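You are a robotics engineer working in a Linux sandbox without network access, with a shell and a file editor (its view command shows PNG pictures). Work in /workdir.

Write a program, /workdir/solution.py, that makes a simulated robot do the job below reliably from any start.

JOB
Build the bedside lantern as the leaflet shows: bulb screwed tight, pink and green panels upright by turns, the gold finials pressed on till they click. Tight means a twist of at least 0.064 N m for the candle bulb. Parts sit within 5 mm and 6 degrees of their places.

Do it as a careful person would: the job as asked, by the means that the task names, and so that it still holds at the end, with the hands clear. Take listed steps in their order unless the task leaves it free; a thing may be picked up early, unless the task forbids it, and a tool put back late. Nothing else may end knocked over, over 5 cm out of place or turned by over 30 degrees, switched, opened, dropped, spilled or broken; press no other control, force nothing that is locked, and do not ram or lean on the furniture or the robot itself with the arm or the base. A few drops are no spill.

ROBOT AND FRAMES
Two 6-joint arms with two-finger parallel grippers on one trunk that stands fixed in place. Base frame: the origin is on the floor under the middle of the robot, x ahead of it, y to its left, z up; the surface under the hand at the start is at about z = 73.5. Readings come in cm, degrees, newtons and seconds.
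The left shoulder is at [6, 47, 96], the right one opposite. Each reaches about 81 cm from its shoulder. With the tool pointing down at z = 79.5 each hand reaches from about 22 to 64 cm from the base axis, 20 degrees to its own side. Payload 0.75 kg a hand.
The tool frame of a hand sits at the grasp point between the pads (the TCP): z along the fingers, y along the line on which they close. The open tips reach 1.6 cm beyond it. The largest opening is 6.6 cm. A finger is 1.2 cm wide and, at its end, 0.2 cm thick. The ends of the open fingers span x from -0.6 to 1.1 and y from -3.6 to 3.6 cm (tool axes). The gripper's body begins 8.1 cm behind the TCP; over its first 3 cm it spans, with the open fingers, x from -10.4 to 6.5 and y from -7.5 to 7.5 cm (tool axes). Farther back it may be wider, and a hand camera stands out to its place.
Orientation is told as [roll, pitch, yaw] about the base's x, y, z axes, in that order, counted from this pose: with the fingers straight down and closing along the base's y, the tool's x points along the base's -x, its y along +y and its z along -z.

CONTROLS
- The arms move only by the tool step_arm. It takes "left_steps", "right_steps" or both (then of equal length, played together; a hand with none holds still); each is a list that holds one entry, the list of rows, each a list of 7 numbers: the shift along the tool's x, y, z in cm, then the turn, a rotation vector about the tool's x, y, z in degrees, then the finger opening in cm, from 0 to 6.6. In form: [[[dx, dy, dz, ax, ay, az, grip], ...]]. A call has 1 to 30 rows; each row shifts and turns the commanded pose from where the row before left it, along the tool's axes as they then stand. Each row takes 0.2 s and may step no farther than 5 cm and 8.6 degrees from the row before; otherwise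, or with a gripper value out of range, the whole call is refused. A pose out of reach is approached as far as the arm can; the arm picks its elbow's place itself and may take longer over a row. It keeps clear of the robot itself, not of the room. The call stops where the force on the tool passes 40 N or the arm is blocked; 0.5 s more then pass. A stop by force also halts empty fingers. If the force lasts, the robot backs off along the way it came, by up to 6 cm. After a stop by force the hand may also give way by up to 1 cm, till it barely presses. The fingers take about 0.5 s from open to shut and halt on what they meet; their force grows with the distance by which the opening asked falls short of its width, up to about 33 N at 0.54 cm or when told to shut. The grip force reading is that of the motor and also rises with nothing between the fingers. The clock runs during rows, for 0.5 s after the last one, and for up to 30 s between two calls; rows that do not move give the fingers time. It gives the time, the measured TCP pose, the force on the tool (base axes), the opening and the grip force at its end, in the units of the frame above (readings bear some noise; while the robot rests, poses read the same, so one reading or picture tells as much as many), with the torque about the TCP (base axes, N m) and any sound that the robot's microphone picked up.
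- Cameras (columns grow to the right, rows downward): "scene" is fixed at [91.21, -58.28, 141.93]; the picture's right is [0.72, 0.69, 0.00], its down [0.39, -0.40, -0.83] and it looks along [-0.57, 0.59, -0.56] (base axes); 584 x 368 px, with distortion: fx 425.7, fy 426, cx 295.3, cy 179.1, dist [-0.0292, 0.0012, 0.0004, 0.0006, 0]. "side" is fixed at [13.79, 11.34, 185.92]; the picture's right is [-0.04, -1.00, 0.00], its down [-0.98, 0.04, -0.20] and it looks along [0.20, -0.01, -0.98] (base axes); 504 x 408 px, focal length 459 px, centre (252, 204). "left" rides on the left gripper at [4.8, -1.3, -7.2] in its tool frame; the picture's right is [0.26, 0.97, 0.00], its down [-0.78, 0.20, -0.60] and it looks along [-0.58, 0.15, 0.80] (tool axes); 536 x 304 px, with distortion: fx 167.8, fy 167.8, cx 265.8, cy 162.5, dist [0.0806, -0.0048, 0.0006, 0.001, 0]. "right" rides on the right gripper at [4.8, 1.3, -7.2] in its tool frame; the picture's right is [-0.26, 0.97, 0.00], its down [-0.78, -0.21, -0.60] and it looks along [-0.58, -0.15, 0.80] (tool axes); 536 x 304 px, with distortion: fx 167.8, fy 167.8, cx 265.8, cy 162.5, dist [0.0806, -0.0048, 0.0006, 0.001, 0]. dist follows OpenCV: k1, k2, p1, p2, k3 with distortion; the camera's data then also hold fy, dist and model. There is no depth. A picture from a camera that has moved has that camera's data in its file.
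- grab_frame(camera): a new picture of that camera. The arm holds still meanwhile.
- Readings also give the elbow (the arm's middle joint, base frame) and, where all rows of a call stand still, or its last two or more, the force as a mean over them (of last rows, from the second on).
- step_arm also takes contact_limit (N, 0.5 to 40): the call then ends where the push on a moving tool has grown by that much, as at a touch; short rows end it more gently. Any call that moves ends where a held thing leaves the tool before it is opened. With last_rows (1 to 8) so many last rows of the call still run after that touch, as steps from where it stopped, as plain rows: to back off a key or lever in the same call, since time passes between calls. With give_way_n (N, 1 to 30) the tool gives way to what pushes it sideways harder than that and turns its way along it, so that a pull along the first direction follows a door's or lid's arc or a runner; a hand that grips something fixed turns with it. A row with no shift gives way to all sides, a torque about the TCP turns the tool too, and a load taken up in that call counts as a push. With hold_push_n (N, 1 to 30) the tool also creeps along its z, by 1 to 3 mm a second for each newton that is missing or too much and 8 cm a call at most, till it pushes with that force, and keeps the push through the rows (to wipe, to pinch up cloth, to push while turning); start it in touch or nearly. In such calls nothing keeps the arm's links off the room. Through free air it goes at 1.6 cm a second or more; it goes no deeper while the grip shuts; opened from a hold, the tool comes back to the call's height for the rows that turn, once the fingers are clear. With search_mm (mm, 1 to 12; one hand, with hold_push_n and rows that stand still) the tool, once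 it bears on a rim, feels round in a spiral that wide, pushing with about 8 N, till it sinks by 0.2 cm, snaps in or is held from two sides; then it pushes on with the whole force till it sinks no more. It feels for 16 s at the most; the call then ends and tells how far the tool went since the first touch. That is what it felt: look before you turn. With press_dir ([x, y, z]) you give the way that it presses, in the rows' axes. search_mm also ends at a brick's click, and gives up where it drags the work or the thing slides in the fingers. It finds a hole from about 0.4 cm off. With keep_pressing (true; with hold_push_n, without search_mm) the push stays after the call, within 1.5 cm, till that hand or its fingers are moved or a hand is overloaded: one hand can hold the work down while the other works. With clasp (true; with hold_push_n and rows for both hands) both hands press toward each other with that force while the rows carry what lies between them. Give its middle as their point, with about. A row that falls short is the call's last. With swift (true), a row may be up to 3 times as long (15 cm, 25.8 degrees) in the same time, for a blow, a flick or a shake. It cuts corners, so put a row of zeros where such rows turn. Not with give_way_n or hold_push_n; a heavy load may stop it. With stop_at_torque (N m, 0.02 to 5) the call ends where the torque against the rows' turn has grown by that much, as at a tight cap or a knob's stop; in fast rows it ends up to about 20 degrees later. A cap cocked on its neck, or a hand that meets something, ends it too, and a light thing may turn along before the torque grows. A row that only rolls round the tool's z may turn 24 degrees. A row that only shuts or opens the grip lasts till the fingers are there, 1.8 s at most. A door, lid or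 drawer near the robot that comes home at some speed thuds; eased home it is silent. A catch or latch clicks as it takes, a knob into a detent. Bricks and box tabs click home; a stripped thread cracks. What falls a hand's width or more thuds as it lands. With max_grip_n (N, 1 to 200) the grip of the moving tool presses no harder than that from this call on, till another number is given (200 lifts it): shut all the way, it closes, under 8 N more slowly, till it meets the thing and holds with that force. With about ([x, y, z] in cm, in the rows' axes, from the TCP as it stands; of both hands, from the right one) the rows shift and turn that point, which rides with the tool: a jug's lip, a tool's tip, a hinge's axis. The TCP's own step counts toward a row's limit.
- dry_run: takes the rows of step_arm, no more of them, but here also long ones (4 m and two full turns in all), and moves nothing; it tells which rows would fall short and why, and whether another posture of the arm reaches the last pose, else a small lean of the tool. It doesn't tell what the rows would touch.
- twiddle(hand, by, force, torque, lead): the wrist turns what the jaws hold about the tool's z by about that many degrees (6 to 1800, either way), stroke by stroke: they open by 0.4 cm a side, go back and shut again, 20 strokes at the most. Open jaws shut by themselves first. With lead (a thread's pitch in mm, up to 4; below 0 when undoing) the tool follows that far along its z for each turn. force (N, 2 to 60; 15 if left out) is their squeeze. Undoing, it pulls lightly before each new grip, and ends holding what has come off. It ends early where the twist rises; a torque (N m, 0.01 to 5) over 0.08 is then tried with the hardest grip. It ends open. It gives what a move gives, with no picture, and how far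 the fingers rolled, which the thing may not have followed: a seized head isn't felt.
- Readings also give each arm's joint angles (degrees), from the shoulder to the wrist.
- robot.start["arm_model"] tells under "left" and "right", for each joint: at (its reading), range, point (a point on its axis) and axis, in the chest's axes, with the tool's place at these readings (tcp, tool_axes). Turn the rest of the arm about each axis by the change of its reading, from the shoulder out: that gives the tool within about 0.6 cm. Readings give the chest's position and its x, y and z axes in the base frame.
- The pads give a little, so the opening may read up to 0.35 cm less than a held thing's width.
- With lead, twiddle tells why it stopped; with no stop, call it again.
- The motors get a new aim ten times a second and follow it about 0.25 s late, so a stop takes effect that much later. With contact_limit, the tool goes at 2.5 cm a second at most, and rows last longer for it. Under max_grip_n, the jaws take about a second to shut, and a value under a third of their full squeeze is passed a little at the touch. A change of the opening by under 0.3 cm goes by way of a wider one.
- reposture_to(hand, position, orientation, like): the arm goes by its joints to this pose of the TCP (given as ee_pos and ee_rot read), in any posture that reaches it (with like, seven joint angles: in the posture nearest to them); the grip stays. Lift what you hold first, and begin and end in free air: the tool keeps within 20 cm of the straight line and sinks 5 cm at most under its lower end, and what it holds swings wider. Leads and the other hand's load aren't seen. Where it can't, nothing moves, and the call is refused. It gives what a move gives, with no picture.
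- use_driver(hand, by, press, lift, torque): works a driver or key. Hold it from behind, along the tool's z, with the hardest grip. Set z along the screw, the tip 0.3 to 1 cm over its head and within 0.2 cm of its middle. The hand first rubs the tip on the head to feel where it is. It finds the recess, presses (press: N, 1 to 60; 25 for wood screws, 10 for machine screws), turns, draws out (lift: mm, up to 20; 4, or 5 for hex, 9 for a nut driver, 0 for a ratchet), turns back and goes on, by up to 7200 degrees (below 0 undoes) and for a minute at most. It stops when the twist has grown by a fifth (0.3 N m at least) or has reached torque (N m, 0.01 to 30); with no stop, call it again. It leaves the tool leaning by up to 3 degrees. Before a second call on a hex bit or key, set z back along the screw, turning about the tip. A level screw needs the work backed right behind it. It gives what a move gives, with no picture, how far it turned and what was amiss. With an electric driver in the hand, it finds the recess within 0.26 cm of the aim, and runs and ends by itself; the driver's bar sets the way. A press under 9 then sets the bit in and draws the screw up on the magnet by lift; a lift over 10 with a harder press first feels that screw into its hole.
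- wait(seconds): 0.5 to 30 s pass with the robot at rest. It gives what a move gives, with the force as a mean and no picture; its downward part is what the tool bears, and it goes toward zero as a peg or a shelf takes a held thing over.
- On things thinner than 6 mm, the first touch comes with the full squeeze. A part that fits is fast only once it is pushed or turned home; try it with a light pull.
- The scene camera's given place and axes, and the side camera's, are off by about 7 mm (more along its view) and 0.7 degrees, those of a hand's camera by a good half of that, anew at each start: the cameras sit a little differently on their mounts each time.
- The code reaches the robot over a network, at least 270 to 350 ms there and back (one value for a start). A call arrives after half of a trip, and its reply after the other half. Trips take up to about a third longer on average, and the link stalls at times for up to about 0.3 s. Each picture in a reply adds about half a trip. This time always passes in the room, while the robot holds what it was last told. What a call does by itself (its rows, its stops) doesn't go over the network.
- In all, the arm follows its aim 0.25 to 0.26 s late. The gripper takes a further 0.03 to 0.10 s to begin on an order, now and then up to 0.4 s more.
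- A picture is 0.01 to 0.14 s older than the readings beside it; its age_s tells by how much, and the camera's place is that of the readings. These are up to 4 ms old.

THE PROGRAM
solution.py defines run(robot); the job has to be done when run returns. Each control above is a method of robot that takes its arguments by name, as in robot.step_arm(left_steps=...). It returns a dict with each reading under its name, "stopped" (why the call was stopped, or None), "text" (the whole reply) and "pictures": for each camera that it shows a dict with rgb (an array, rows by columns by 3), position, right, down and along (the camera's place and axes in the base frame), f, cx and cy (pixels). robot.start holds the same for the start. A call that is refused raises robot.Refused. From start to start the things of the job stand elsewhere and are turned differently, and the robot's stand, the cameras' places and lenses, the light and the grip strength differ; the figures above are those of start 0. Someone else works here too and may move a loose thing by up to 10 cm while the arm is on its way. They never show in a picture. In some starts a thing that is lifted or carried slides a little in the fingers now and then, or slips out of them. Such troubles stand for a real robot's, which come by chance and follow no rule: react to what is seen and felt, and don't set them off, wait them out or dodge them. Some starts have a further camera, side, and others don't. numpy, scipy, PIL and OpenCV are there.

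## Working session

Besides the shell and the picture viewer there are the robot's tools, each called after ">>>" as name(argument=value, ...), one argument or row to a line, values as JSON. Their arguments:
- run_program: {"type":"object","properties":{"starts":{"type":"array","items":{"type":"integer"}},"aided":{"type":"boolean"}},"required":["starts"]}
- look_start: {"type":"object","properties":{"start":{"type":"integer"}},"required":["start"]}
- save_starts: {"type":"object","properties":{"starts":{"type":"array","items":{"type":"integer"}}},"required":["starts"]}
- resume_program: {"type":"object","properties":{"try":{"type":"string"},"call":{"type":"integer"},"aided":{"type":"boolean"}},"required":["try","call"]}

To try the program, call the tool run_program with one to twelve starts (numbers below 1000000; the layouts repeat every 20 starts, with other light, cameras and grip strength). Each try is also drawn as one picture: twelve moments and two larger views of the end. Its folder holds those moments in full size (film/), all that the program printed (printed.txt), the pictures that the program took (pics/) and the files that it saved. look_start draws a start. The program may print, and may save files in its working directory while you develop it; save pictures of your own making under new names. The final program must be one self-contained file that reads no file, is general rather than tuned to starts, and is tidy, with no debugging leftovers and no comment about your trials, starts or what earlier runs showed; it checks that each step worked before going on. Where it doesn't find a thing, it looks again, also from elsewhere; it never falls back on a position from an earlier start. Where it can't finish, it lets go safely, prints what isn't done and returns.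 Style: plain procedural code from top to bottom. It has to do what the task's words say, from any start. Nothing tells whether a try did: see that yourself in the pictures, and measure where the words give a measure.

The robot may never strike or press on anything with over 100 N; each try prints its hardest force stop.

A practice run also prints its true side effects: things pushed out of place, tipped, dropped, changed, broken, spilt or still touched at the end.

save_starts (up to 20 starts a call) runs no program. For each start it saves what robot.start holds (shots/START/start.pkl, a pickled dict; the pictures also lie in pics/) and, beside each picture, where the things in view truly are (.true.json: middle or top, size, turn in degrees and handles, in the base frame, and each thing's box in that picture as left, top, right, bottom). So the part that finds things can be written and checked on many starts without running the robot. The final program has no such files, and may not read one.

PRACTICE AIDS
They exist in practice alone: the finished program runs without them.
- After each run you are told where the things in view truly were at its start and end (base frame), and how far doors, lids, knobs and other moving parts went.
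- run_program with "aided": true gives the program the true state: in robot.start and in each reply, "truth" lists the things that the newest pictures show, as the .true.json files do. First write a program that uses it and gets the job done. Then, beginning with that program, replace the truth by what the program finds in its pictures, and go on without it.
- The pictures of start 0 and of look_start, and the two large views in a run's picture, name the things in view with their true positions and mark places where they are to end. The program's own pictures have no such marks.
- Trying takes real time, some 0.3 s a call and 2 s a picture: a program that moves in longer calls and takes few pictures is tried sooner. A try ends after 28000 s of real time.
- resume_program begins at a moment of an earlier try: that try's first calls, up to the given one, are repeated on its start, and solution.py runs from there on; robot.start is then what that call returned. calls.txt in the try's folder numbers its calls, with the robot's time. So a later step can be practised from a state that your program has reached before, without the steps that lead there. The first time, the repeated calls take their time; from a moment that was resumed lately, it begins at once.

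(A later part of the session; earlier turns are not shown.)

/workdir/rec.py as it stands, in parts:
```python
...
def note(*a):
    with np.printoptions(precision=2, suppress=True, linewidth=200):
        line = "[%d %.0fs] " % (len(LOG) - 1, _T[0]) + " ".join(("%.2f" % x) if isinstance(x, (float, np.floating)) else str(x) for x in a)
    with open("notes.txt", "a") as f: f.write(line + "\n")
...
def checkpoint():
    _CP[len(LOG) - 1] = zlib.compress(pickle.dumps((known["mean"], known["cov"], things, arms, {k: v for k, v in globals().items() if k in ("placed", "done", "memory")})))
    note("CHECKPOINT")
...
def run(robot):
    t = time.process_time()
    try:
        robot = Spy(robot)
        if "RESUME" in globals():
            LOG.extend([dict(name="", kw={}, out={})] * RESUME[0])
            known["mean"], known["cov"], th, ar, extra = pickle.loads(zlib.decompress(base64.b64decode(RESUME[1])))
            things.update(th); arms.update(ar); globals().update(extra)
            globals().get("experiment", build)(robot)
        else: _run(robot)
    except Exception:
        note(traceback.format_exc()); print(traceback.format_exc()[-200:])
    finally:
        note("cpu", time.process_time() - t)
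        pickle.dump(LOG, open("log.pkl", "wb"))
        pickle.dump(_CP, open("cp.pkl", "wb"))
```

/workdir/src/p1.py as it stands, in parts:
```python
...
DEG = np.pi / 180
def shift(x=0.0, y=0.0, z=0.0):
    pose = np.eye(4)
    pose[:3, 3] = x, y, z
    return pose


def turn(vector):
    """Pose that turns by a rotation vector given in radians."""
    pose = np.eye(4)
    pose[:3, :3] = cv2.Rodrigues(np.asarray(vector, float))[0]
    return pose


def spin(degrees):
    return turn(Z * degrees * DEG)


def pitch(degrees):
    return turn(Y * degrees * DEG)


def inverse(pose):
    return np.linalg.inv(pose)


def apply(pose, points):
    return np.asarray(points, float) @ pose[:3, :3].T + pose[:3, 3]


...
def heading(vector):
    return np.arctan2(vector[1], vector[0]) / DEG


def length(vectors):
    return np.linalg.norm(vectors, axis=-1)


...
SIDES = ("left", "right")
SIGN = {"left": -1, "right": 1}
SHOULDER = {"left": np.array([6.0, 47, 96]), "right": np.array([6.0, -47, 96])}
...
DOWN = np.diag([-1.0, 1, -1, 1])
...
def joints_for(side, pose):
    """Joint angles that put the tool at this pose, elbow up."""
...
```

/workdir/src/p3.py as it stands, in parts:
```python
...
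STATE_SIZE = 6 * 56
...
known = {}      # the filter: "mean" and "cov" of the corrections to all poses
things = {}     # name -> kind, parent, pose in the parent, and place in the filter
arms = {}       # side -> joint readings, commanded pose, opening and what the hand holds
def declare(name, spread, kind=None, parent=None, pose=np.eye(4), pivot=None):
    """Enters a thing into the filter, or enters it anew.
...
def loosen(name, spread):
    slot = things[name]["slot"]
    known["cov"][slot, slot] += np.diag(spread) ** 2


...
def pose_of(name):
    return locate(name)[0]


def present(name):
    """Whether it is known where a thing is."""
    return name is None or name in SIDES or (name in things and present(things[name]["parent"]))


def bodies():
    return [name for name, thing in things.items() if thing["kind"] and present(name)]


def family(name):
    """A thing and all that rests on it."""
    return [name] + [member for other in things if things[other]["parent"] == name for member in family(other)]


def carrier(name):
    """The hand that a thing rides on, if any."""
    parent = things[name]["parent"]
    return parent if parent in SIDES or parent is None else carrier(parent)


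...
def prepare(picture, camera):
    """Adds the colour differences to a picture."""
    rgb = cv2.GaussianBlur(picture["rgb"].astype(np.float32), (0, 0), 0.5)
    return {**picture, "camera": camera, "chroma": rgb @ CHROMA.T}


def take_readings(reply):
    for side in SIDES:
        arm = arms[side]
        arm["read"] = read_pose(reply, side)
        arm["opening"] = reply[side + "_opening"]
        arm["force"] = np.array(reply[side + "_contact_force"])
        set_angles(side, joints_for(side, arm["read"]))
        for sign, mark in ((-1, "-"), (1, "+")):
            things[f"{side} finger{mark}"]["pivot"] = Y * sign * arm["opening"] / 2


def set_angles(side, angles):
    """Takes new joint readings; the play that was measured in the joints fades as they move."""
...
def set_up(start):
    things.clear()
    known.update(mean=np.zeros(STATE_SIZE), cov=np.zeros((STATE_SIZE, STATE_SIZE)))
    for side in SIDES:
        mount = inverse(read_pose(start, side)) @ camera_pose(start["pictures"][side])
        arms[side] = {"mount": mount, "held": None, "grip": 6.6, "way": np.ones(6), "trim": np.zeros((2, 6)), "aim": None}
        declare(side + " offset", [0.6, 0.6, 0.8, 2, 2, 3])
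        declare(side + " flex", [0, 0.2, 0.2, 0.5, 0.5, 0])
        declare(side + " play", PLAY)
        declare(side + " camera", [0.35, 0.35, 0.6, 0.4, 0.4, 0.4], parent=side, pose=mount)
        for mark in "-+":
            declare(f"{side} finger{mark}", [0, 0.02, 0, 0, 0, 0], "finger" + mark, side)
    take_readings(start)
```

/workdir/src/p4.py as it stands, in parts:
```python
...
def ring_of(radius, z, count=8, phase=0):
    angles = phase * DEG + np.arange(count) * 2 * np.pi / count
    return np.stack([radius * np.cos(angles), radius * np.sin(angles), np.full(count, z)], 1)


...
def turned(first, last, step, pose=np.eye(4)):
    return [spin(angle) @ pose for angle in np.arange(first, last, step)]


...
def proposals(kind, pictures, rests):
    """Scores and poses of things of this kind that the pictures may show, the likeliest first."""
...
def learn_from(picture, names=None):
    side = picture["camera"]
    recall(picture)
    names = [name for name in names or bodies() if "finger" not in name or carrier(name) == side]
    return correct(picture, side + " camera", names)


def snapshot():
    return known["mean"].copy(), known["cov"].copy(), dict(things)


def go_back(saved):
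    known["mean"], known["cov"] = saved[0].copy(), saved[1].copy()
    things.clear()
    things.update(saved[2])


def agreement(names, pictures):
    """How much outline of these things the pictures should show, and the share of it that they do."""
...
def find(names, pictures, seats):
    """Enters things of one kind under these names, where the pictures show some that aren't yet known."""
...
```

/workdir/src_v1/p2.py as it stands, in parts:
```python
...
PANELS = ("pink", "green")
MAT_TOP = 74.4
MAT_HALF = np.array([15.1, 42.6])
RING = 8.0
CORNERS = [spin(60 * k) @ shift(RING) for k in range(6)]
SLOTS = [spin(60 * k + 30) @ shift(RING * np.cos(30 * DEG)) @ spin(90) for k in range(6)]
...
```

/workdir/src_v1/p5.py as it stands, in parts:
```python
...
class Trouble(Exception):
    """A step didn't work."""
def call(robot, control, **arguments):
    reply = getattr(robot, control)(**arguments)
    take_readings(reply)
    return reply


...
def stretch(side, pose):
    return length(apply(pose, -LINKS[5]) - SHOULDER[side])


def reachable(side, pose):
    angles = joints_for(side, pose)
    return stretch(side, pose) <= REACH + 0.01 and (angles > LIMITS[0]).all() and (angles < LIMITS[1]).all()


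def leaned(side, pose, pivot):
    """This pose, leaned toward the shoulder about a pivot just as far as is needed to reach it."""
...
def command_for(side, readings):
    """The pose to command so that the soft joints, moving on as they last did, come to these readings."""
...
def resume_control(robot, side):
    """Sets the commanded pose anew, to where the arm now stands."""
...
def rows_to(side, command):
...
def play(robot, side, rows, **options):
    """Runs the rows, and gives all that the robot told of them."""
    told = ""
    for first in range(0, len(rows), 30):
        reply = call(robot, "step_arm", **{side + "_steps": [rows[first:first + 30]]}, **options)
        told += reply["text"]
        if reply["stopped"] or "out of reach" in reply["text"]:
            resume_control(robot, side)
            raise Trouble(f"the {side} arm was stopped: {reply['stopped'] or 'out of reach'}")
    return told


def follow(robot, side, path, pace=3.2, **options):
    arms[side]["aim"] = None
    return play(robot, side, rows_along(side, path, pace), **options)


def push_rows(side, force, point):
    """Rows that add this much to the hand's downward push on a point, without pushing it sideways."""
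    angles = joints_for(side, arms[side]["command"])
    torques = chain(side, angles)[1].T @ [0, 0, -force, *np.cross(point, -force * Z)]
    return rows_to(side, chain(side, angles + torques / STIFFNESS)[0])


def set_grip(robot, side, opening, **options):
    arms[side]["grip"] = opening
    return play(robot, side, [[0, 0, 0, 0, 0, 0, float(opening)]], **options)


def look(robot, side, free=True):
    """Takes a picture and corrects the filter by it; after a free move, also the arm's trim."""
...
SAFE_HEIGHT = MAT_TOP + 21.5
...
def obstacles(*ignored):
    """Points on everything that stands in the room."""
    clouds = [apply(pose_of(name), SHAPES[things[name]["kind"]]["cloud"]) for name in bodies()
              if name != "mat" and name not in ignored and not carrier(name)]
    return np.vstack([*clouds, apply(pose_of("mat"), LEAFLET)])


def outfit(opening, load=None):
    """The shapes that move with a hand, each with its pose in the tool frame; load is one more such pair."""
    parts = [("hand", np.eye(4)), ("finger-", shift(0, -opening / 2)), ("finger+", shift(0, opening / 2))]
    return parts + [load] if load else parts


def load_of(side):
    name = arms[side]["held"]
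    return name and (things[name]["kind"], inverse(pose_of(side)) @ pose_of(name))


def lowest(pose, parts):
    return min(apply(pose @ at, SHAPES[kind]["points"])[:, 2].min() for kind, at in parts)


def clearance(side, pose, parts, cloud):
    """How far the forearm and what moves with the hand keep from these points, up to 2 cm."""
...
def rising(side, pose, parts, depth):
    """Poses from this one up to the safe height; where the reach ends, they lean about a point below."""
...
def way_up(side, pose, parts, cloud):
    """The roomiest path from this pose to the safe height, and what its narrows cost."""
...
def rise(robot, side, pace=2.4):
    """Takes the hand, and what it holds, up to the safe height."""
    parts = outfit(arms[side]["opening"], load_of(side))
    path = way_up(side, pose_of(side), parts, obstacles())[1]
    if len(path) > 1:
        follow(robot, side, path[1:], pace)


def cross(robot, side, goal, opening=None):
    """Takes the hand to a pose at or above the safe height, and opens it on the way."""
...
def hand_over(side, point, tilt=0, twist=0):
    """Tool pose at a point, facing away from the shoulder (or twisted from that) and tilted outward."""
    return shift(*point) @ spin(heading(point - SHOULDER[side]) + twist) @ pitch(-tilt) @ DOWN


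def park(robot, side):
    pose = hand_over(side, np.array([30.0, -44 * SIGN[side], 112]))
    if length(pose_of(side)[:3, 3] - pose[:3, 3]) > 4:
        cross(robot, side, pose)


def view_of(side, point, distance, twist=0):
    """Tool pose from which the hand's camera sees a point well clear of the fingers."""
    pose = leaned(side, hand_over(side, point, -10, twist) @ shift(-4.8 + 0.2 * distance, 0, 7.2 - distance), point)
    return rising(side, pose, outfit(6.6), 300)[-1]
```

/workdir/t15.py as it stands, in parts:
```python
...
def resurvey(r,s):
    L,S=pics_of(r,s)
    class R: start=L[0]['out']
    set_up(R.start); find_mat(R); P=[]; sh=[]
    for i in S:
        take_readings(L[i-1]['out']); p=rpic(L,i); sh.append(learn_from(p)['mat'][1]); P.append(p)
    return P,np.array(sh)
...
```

```bash
cd /workdir && python - <<'E'
p5=open('src/p5.py').read()
p5=p5.replace('''    take_readings(reply)
    return reply
''','''    take_readings(reply)
    known["clicks"] += "click" in reply["text"]
    return reply
''')
p5=p5.replace('''    """Runs the rows, and gives all that the robot told of them."""
    told = ""
    for first in range(0, len(rows), 30):
        reply = call(robot, "step_arm", **{side + "_steps": [rows[first:first + 30]]}, **options)
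        told += reply["text"]
        if reply["stopped"] or "out of reach" in reply["text"]:
            resume_control(robot, side)
            raise Trouble(f"the {side} arm was stopped: {reply['stopped'] or 'out of reach'}")
    return told
''','''    known["busy"] = side
    for first in range(0, len(rows), 30):
        reply = call(robot, "step_arm", **{side + "_steps": [rows[first:first + 30]]}, **options)
        if reply["stopped"] or "out of reach" in reply["text"]:
            resume_control(robot, side)
            raise Trouble(f"the {side} arm was stopped: {reply['stopped'] or 'out of reach'}")
''')
p5=p5.replace('    return play(robot, side, rows_along','    play(robot, side, rows_along').replace('    return play(robot, side, [[0, 0, 0','    play(robot, side, [[0, 0, 0')
i=p5.index('def view_of')
p5=p5[:i]+'''def view_of(side, point, distance, twist=0):
    """Tool pose from which the hand's camera sees a point well clear of the fingers."""
    pose = hand_over(side, point, -10, twist - 0.8 * heading(point - SHOULDER[side]))
    pose = leaned(side, pose @ shift(-4.8 + 0.2 * distance, 0, 7.2 - distance), point)
    return rising(side, pose, outfit(6.6, load_of(side)), 300)[-1]


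'''
open('src/p5.py','w').write(p5)
p3=open('src/p3.py').read()
p3=p3.replace('known.update(mean=np.zeros(STATE_SIZE), cov=np.zeros((STATE_SIZE, STATE_SIZE)))','known.update(mean=np.zeros(STATE_SIZE), cov=np.zeros((STATE_SIZE, STATE_SIZE)), clicks=0, busy="right", done=set())')
open('src/p3.py','w').write(p3)
E
cat > src/p6.py <<'E'
# ---------------------------------------------------------------- choosing grasps

LIFT = shift(z=2.7)     # takes any part out of its seat
WIDTH = {"base": 2.68, "bulb": 3.54, "post": 1.4, "pink": 0.42, "green": 0.42, "crown": 2.38, "finial": 1.7}
DEPTH = {"base": 0.6, "bulb": 1.2, "post": 2.0, "pink": 1.4, "green": 1.4, "crown": 2.3, "finial": 1.2}
SYMMETRY = {"base": 20, "bulb": 20, "post": 20, "pink": 180, "green": 180, "crown": 60, "finial": 20}
GLASS_GRIP = 20


def grasps(height, beyond, tilts, turns=(0,)):
    """Tool poses in a part's frame: the pads meet its axis at this height, so far beyond the TCP."""
    return [shift(z=height) @ spin(angle) @ pitch(-tilt) @ DOWN @ shift(-0.1, 0, -beyond)
            for tilt in tilts for angle in turns]


GRASPS = {"base": grasps(4.5, 0.7, (0, 15, 28, 40)),
          "bulb": grasps(5.0, 0.5, (0, 15, 28, 40, 50)),
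          "post": grasps(12, 0.7, (0, 10, 20, 30, 40)) + grasps(12, 1.3, (50, 60)),
          "pink": grasps(13, 0.7, (0, 10, -10, 20, -20, 28)),
          "green": grasps(13, 0.7, (0, 10, -10, 20, -20, 28)),
          "crown": grasps(3.2, 0.3, (0, 15, 28, 40), (0, 30)),
          "finial": grasps(1.15, 0.9, (0, 15, 28, 40)) + grasps(1.15, 1.2, (48, 58))}


def kind_of(name):
    return name.split()[0]


def gape(kind):
    return WIDTH[kind] + 1.6


def strain(side, pose):
    """How awkward this pose is for an arm."""
    if not reachable(side, pose):
        return np.inf
    _, _, _, roll, bend, twist = joints_for(side, pose) / DEG
    return ((max(0, stretch(side, pose) - 56) / 4) ** 2 + (roll / 70) ** 2 + (twist / 200) ** 2
            + (max(0, 30 - bend) / 15) ** 2 + (8 * pose[2, 1]) ** 2)


def best_turn(side, kind, pose, grasp, cloud, bound=np.inf):
    """Of the turns that leave a part looking the same, the one that is easiest to handle at this pose.

    Gives the cost and the turn."""
    turns, best = turned(0, 360, SYMMETRY[kind]), (bound, None)
    strains = [max(strain(side, pose @ each @ grasp), strain(side, LIFT @ pose @ each @ grasp)) for each in turns]
    for k in np.argsort(strains):
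        cost, hand = strains[k], pose @ turns[k] @ grasp
        if cost >= best[0] - 0.05:
            break
        room = clearance(side, hand, outfit(gape(kind)), cloud)
        cost += max(0, 1 - room) ** 2 + 20 * max(0, 0.15 - room) + 20 * max(0, TABLE_TOP + 0.2 - lowest(hand, outfit(0)))
        if cost < best[0]:
            cost += way_up(side, LIFT @ hand, outfit(WIDTH[kind], (kind, inverse(grasp))), cloud)[0]
        if cost < best[0]:
            best = cost, turns[k]
    return best if best[1] is not None else (np.inf, None)


def seat_pose(seat):
    return pose_of(seat[0]) @ seat[1]


def offset_from(name, seat):
    """Where a part's foot is, seen from a seat, and by how many degrees it leans from it."""
    relative = inverse(seat_pose(seat)) @ pose_of(name)
    return relative[:3, 3], np.arccos(min(1, relative[2, 2])) / DEG


def occupant(seat):
    return next((name for name in bodies() if kind_of(name) in WIDTH and not carrier(name) and name != seat[0]
                 and length(offset_from(name, seat)[0] * [1, 1, 0.7]) < 1.4), None)


def best_move(kind, sources, seat, bound=12):
    """The easiest way to take one of the sources (name -> pose) to a seat: cost, side, name and grasp."""
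    best, cloud = (bound, None, None, None), obstacles(occupant(seat), "base" * (kind == "base"))
    clouds = {name: obstacles(name) for name in sources}
    for grasp, side in itertools.product(GRASPS[kind], SIDES):
        cost = 1.5 * (1 + grasp[2, 2])
        near = [name for name, pose in sources.items() if length(pose[:3, 3] - SHOULDER[side]) < 82]
        if near and cost < best[0]:
            cost += best_turn(side, kind, seat_pose(seat), grasp, cloud, best[0] - cost)[0]
        for name in near:
            if cost < best[0] - 0.05:
                more, each = best_turn(side, kind, sources[name], grasp, clouds[name], best[0] - cost)
                if each is not None:
                    best = cost + more, side, name, each @ grasp
    return best


def next_move(names, seat, relays):
    """Side, part, grasp and seat of the next move toward filling a seat, by way of a relay if need be."""
    kind, sources = kind_of(names[0]), {name: pose_of(name) for name in names}
    best = *best_move(kind, sources, seat), seat
    for relay in relays:
        if best[0] > 2.5:
            onward = 2 + best_move(kind, {"": seat_pose(relay)}, seat, best[0] - 2)[0]
            if onward < best[0]:
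                cost, *move = best_move(kind, sources, relay, best[0] - onward)
                if move[0]:
                    best = onward + cost, *move, relay
    note("plan", best[0], best[1], best[2], "relay" * (best[4] is not seat), best[1] and np.arccos(-best[3][2, 2]) / DEG)
    if best[1] is None:
        raise Trouble(f"there is no way to bring the {names[0]} to its place")
    return best[1:]


def free_spots(margin, room, count, *ignored):
    """Seats on the mat, well apart, with this much room round them: those nearest to both arms."""
    spots = np.array([[x, y, 0] for x in np.arange(margin - MAT_HALF[0], MAT_HALF[0] - margin, 1.5) for y in range(-30, 31)])
    world = apply(pose_of("mat"), spots)[:, :2]
    cloud = obstacles(*ignored)
    cost = np.maximum(*(length(world - SHOULDER[side][:2]) for side in SIDES))
    cost[KDTree(cloud[cloud[:, 2] < SAFE_HEIGHT, :2]).query(world)[0] < room] = np.inf
    seats = []
    while len(seats) < count and cost.min() < np.inf:
        seats.append(("mat", shift(*spots[np.argmin(cost)])))
        cost[length(spots - spots[np.argmin(cost)]) < 4] = np.inf
    return seats


# ---------------------------------------------------------------- picking and placing

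def doubt(name):
    """The spread by which a thing may have shifted unseen."""
    if carrier(name):
        return np.array([0.4, 0.1, 0.6, 1.5, 6, 3])
    return np.array([0.5, 0.5, 0.05, 0, 0, 8] if things[name]["parent"] in (None, "mat") else [0.15, 0.15, 0.4, 3, 3, 2])


def inspect(robot, side, *names, free=True):
    """Looks, and makes sure that these things are where they are taken to be."""
    names = [name for name in names if name != "mat"]
    for name in names:
        loosen(name, doubt(name) * (0.15 if carrier(name) else 0.1))
    picture = look(robot, side, free)
    note("inspect", *["%s %.0f/%.2f" % (name, *picture["match"].get(name, (0, 0))) for name in names])
    for name in names:
        due, share = picture["match"].get(name, (0, 0))
        if due > 8 and share < 0.6:
            saved = snapshot()
            loosen(name, doubt(name))
            better = learn_from(picture).get(name, (0, 0))[1]
            note("again", better, known["mean"][things[name]["slot"]])
            if better > max(0.5, share + 0.15):
                continue
            go_back(saved)
            if share < 0.3 / (1 + known["faint"].count(name)):
                known["faint"].append(name)
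                raise Trouble(f"the {name} isn't where it was")


def reach_for(robot, side, name, grasp):
    """Brings the open hand round a part."""
    kind = kind_of(name)
    parts = outfit(gape(kind))
    park(robot, SIDES[side == "left"])
    cross(robot, side, way_up(side, pose_of(name) @ grasp, parts, obstacles())[1][-1], gape(kind))
    inspect(robot, side, name)
    path = way_up(side, pose_of(name) @ grasp, parts, obstacles())[1]
    follow(robot, side, path[:1:-1] or path[-1:], 2.4)
    inspect(robot, side, name)
    for _ in range(3):
        follow(robot, side, [pose_of(name) @ grasp], 1.2)
        inspect(robot, side, name)
        miss = (inverse(pose_of(name) @ grasp) @ pose_of(side))[:3, 3]
        note("at", name, miss)
        if length(miss) < 0.25:
            break


def shut(robot, side, name):
    kind = kind_of(name)
    set_grip(robot, side, 0, max_grip_n=GLASS_GRIP if kind == "bulb" else 200)
    note("opening", arms[side]["opening"])
    if not holding(side, kind):
        set_grip(robot, side, gape(kind))
        raise Trouble(f"the fingers missed the {name}")


def holding(side, kind):
    return max(0.1, WIDTH[kind] - 0.45) < arms[side]["opening"] < WIDTH[kind] + 0.3


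def pick(robot, side, name, grasp):
    reach_for(robot, side, name, grasp)
    held = inverse(pose_of(side)) @ pose_of(name)
    shut(robot, side, name)
    between = apply(held @ grasp, [0, 0, 0.7])
    declare(name, [0.1, 0.05, 0.1, 1, 2, 2], kind_of(name), side, shift(0, -between[1]) @ held, np.array([0, 0, 0.7]))
    arms[side]["held"] = name
    follow(robot, side, [LIFT @ pose_of(side)], 1.2)
    check_load(robot, side)
    note("held", known["mean"][things[name]["slot"]])


def check_load(robot, side, *others, free=True):
    name = arms[side]["held"]
    if not holding(side, kind_of(name)):
        raise Trouble(f"the {name} has slipped out of the fingers")
    inspect(robot, side, name, *others, free=free)


def hand_at(side, seat, each, height):
    """Tool pose that has the held part at this height over a seat."""
    return seat_pose(seat) @ shift(z=height) @ each @ inverse(load_of(side)[1])


def bring(robot, side, seat):
    """Carries the held part to just over a seat.  Gives its turn there."""
    name, each = arms[side]["held"], None
    kind = kind_of(name)
    for stage in range(2):
        load, cloud = load_of(side), obstacles()
        each = best_turn(side, kind, seat_pose(seat), inverse(load[1]), cloud)[1]
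        if each is None:
            raise Trouble(f"the {name} can't be brought to its place as it is held")
        path = way_up(side, hand_at(side, seat, each, LIFT[2, 3]), outfit(WIDTH[kind], load), cloud)[1]
        if stage == 0 or abs(joints_for(side, path[-1]) - arms[side]["angles"]).max() > 10 * DEG:
            cross(robot, side, path[-1])
        if stage == 1:
            follow(robot, side, path[:1:-1] or path[-1:], 2.4)
        check_load(robot, side, seat[0])
    return each


def insert(robot, side, seat, each):
    """Sets the held part into its seat, trying anew whenever it lands on the rim."""
    name = arms[side]["held"]
    depth = DEPTH[kind_of(name)]
    for _ in range(8):
        follow(robot, side, [hand_at(side, seat, each, depth + 0.7)], 1.2)
        check_load(robot, side, seat[0])
        foot, lean = offset_from(name, seat)
        note("hover", foot, lean, known["mean"][things[name]["slot"]])
        if length(foot[:2]) > 0.25:
            continue
        follow(robot, side, [hand_at(side, seat, each, depth - 0.8)], 0.6)
        check_load(robot, side, seat[0], free=False)
        foot, lean = offset_from(name, seat)
        note("mouth", foot, lean, arms[side]["force"])
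        if foot[2] < depth - 0.45:
            follow(robot, side, [hand_at(side, seat, each, -0.6)], 0.6)
            check_load(robot, side, seat[0], free=False)
            foot, lean = offset_from(name, seat)
            note("bottom", foot, lean, arms[side]["force"])
            if foot[2] < 0.6:
                return
    raise Trouble(f"the {name} doesn't go into its place")


def press_home(robot, side, clicks):
    """Pushes the held finial on ever harder, till it has clicked."""
    name = arms[side]["held"]
    for _ in range(5):
        if known["clicks"] > clicks:
            break
        play(robot, side, push_rows(side, 6, pose_of(name)[:3, 3]))
        note("press", pose_of(name)[:3, 3], arms[side]["force"])
    if known["clicks"] > clicks:
        known["done"].add(name)


def open_up(robot, side, kind):
    """Eases the push, then opens the fingers."""
    arm = arms[side]
    arm["way"] = np.zeros(6)
    rows = rows_to(side, command_for(side, arm["angles"]))
    arm["grip"] = gape(kind)
    play(robot, side, rows + [[0, 0, 0, 0, 0, 0, arm["grip"]]])


def let_go(robot, side, parent):
    """Leaves the held part resting on a parent."""
    name = arms[side]["held"]
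    declare(name, [0.05, 0.05, 0.1, 1, 1, 1], kind_of(name), parent, inverse(pose_of(parent)) @ pose_of(name))
    arms[side]["held"] = None
    open_up(robot, side, kind_of(name))


def place(robot, side, seat):
    name = arms[side]["held"]
    each, clicks = bring(robot, side, seat), known["clicks"]
    insert(robot, side, seat, each)
    if seat[0] == "crown":
        press_home(robot, side, clicks)
    let_go(robot, side, seat[0])
    inspect(robot, side, name, seat[0], free=False)
    rise(robot, side)
    inspect(robot, side, name, seat[0])
    note("placed", name, *offset_from(name, seat))


E
cat > src/p7.py <<'E'
# ---------------------------------------------------------------- looking round

COUNTS = {"base": 1, "crown": 1, "post": 6, "green": 3, "pink": 3, "bulb": 1, "ring": 1, "finial": 6}
NAMES = {kind: [f"{kind} {k + 1}" for k in range(count)] if count > 1 else [kind] for kind, count in COUNTS.items()}
HOLDERS = {"post": "cup", "pink": "stand", "green": "stand"}
SEATS = {"bulb": [("base", shift(z=4.2))], "post": [("base", corner @ shift(z=2)) for corner in CORNERS],
         "pink": [("base", slot @ shift(z=2)) for slot in SLOTS], "crown": [("base", shift(z=15.76))],
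         "finial": [("crown", corner @ shift(z=1.08)) for corner in CORNERS]}
SEATS["green"] = SEATS["pink"]
VIEWS = {"right": [(-11, -48), (-1, -44), (-11, -32), (-1, -24), (-7, -6)],
         "left": [(-1, 32), (-11, 28), (-1, 18), (-11, 14), (-4, 0)]}


def find_mat(robot):
    pictures = [prepare(picture, camera) for camera, picture in robot.start["pictures"].items()]
    _, pose = next(proposals("mat", pictures, turned(-15, 15.1, 1.5)))
    declare("mat", [1.5, 1.5, 0, 0, 0, 1.5], "mat", None, pose)


def missing():
    return [name for kind in WIDTH for name in NAMES[kind] if name not in things]


def free_seats(kind):
    return [seat for seat in SEATS.get(kind, []) if present(seat[0]) and not occupant(seat)]


def review(pictures):
    """Brings what is known up to date with these pictures: drops what has gone, and seeks what is missing."""
    angles = {side: arms[side]["angles"] for side in SIDES}
    for name in [name for names in NAMES.values() for name in names]:
        if present(name) and not carrier(name):
            due, share = agreement([name], pictures)
            if due > 12 and share < 0.45 * due / (due + 5):
                note("gone", name, due, share)
                del things[name]
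    for _ in range(2):
        for kind, names in NAMES.items():
            wanted = [name for name in names if name not in things]
            if wanted:
                find(wanted, pictures, free_seats(kind))
            for name in filter(present, wanted):
                if kind in HOLDERS and f"holder of {name}" not in things:
                    declare(f"holder of {name}", [0.1, 0.1, 0, 0, 0, 1], HOLDERS[kind], None, pose_of(name))
    for side in SIDES:
        set_angles(side, angles[side])
    note("missing", missing())


def take_views(robot, side, points, distance):
    park(robot, SIDES[side == "left"])
    pictures = []
    for point in points:
        cross(robot, side, view_of(side, point, distance), None if arms[side]["held"] else 6.6)
        pictures.append(look(robot, side))
    return pictures


def survey(robot, offset):
    """Looks over the whole kit, from places that are shifted by an offset."""
    review([picture for side, views in VIEWS.items() for picture in
            take_views(robot, side, apply(pose_of("mat"), [[x, y, 0] for x, y in views]) + offset, 38)])


def look_round(robot, spot):
    """Looks closely at what lies round a spot."""
    side = min(SIDES, key=lambda side: length(spot - SHOULDER[side]))
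    review(take_views(robot, side, [spot[0] - 3, spot[1], MAT_TOP] + ring_of(6, 0, 4, 45), 32))


# ---------------------------------------------------------------- the job

THREAD = 0.255      # cm that the bulb sinks in a turn


def farthest_first(seats, side):
    return sorted(seats, key=lambda seat: -length(seat_pose(seat)[:3, 3] - SHOULDER[side]))


def sits(kind, seat):
    """Whether a seat holds a part of this kind as it should."""
    name = occupant(seat)
    if name is None or kind_of(name) != kind or (kind == "finial" and name not in known["done"]):
        return False
    foot, lean = offset_from(name, seat)
    return length(foot[:2]) < 0.45 and foot[2] < 0.45 and lean < 5.5


def fill(robot, kind, seats):
    """Fills these seats, one after the other, with parts of a kind."""
    for k, seat in enumerate(seats):
        for tries in itertools.count():
            if sits(kind, seat):
                break
            checkpoint()
            names = [name for name in filter(present, NAMES[kind]) if name not in map(occupant, seats[:k])]
            if not names or tries > 4:
                raise Trouble(f"no {kind} could be put in its place")
            side, goal = next((side for side in SIDES if arms[side]["held"]), None), known.get("goal")
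            if side is None:
                relays = free_spots(2, 6, 5) if kind == "finial" else free_seats(kind)
                relays = [relay for relay in relays if relay is not seat]
                side, name, grasp, goal = next_move([occupant(seat)] if occupant(seat) else names, seat, relays)
                known["goal"] = goal
                pick(robot, side, name, grasp)
            place(robot, side, goal)


def draw_base_near(robot):
    """Moves the empty base to where both arms can work on it, if it stands far off."""
    def remoteness(pose):
        return max(length(pose[:2, 3] - SHOULDER[side][:2]) + 6 * (side == "left") for side in SIDES)
    spots = free_spots(9.5, 11.5, 1, "base")
    if len(family("base")) == 1 and spots and remoteness(pose_of("base")) > max(69, remoteness(seat_pose(spots[0])) + 2):
        side, name, grasp, goal = next_move(["base"], spots[0], [])
        pick(robot, side, name, grasp)
        place(robot, side, goal)


def stroke(robot, side):
    """Turns the gripped bulb on, pressing it lightly, till the twist rises.  Gives the degrees turned."""
    arm = arms[side]
    play(robot, side, push_rows(side, 5, pose_of(side)[:3, 3]))
    before, step = arm["angles"][5], shift(z=THREAD * 8 / 360) @ spin(8)
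    rows = [row for _ in range(30) for row in rows_to(side, arm["command"] @ step)]
    reply = call(robot, "step_arm", **{side + "_steps": [rows]}, stop_at_torque=0.1)
    if reply["stopped"]:
        resume_control(robot, side)
    note("stroke", (arm["angles"][5] - before) / DEG, reply[side + "_moment"], arm["force"], arm["opening"])
    return (arm["angles"][5] - before) / DEG * SIGN[side]


def tighten(robot):
    """Screws the bulb in, stroke by stroke, till it has sunk and twice won't turn on."""
    checkpoint()
    side = min(SIDES, key=lambda side: length(pose_of("base")[:3, 3] - SHOULDER[side]))
    seat, stops = SEATS["bulb"][0], 0

    def start_pose():
        axis = apply(seat_pose(seat), [0, 0, offset_from("bulb", seat)[0][2] + 5.5])
        return leaned(side, hand_over(side, axis, 0, 120), axis)

    reach_for(robot, side, "bulb", inverse(pose_of("bulb")) @ start_pose())
    for _ in range(12):
        shut(robot, side, "bulb")
        degrees = stroke(robot, side)
        open_up(robot, side, "bulb")
        things["bulb"]["pivot"] = things["bulb"]["pivot"] - Z * THREAD * degrees / 360
        loosen("base", [0.2, 0.2, 0, 0, 0, 8])
        follow(robot, side, [start_pose()], 3.6)
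        inspect(robot, side, "bulb", "base")
        stops = stops + 1 if degrees < (200 if stops == 0 else 60) else 0
        note("bulb", *offset_from("bulb", seat), pose_of("base")[:2, 3], heading(pose_of("base")[:3, 0]))
        if stops >= 2 and offset_from("bulb", seat)[0][2] < -0.5:
            known["done"].add("bulb")
            rise(robot, side)
            return
        follow(robot, side, [start_pose()], 1.2)
    raise Trouble("the bulb doesn't get tight")


def build(robot):
    if not present("base"):
        raise Trouble("the base wasn't found")
    draw_base_near(robot)
    fill(robot, "bulb", SEATS["bulb"])
    if "bulb" not in known["done"]:
        tighten(robot)
    fill(robot, "post", farthest_first(SEATS["post"], "left"))
    farthest = farthest_first(SEATS["pink"], "left")[0]
    first = known.setdefault("first slot", [seat is farthest for seat in SEATS["pink"]].index(True))
    for k, kind in enumerate(PANELS):
        fill(robot, kind, farthest_first(SEATS[kind][(first + k) % 2::2], "left"))
    fill(robot, "crown", SEATS["crown"])
    fill(robot, "finial", farthest_first(SEATS["finial"], "right"))


def recover(robot, count):
    """After a trouble: takes the hands clear and finds out anew where things are."""
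    spot = pose_of(known["busy"])[:3, 3]
    for side in SIDES:
        name = arms[side]["held"]
        if name and not holding(side, kind_of(name)):
            arms[side]["held"] = None
            del things[name]
        rise(robot, side)
    look_round(robot, spot)
    if missing():
        survey(robot, ring_of(4, 0, 1, 137 * count)[0])


def run(robot):
    set_up(robot.start)
    find_mat(robot)
    for side in SIDES:
        resume_control(robot, side)
    survey(robot, np.zeros(3))
    if missing():
        survey(robot, np.array([4, 3, 0]))
    for count in range(5):
        try:
            if count:
                recover(robot, count)
            build(robot)
            break
        except Trouble as trouble:
            note("TROUBLE", trouble)
            print(trouble)
    look_round(robot, pose_of("base")[:3, 3])
    note("end", [sits(kind, seat) for kind in SEATS for seat in SEATS[kind] if present(seat[0])])
    for side in SIDES:
        park(robot, side)
E
python - <<'E'
s=open('/workdir/src/p2.py').read().replace('MAT_TOP = 74.4\n','MAT_TOP, TABLE_TOP = 74.4, 74.15\n'); open('/workdir/src/p2.py','w').write(s)
s=open('/workdir/src/p3.py').read().replace('done=set())','done=set(), faint=[])'); open('/workdir/src/p3.py','w').write(s)
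s=open('/workdir/rec.py').read()
s=s.replace('(known["mean"], known["cov"], things, arms, {k: v for k, v in globals().items() if k in ("placed", "done", "memory")})','(known, things, arms)')
s=s.replace('''known["mean"], known["cov"], th, ar, extra = pickle''','''kn, th, ar = pickle''').replace('things.update(th); arms.update(ar); globals().update(extra)','things.update(th); arms.update(ar); known.update(kn)')
open('/workdir/rec.py','w').write(s)
E
cat > t19.py <<'E'
from t15 import *
P,_=resurvey(5,0)
dev.note=lambda *a:None
for kind in ('base','crown','bulb','ring','finial'): find(NAMES[kind],P,[])
for n in ['base','bulb','ring']+NAMES['finial']: print(n,(inverse(pose_of('mat'))@pose_of(n))[:3,3],pose_of(n)[2,2])
P,_=resurvey(6,3)
for kind in ('base','crown','bulb','ring','finial'): find(NAMES[kind],P,[])
for n in ['base','bulb','ring']+NAMES['finial']: print(n,(inverse(pose_of('mat'))@pose_of(n))[:3,3],pose_of(n)[2,2])
E
python t19.py
```

```text
base [-4.94  0.03  0.01] 1.0
bulb [ 8.11 -5.95 -0.01] 1.0
ring [13.93 -5.04  0.  ] 1.0
finial 1 [  3.54 -38.53  -0.  ] 1.0
finial 2 [ -7.47 -35.56   0.  ] 1.0
finial 3 [ -7.41 -43.63   0.1 ] 1.0
finial 4 [-18.2  -50.59  -0.04] 1.0
finial 5 [-12.99 -35.61  -0.  ] 1.0
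finial 6 [ -3.19 -46.21  -0.35] 1.0
base [-4.93 -0.02  0.  ] 1.0
bulb [  9.49 -13.44  -0.01] 1.0
ring [13.74 -4.89  0.01] 1.0
finial 1 [  2.63 -38.61   0.  ] 1.0
finial 2 [-12.96 -35.36   0.  ] 1.0
finial 3 [ -7.45 -35.42   0.  ] 1.0
finial 4 [  4.9  -48.23  -0.46] 1.0
finial 5 [ -1.09 -43.71   0.18] 1.0
finial 6 [-11.76 -42.56   0.  ] 1.0
```

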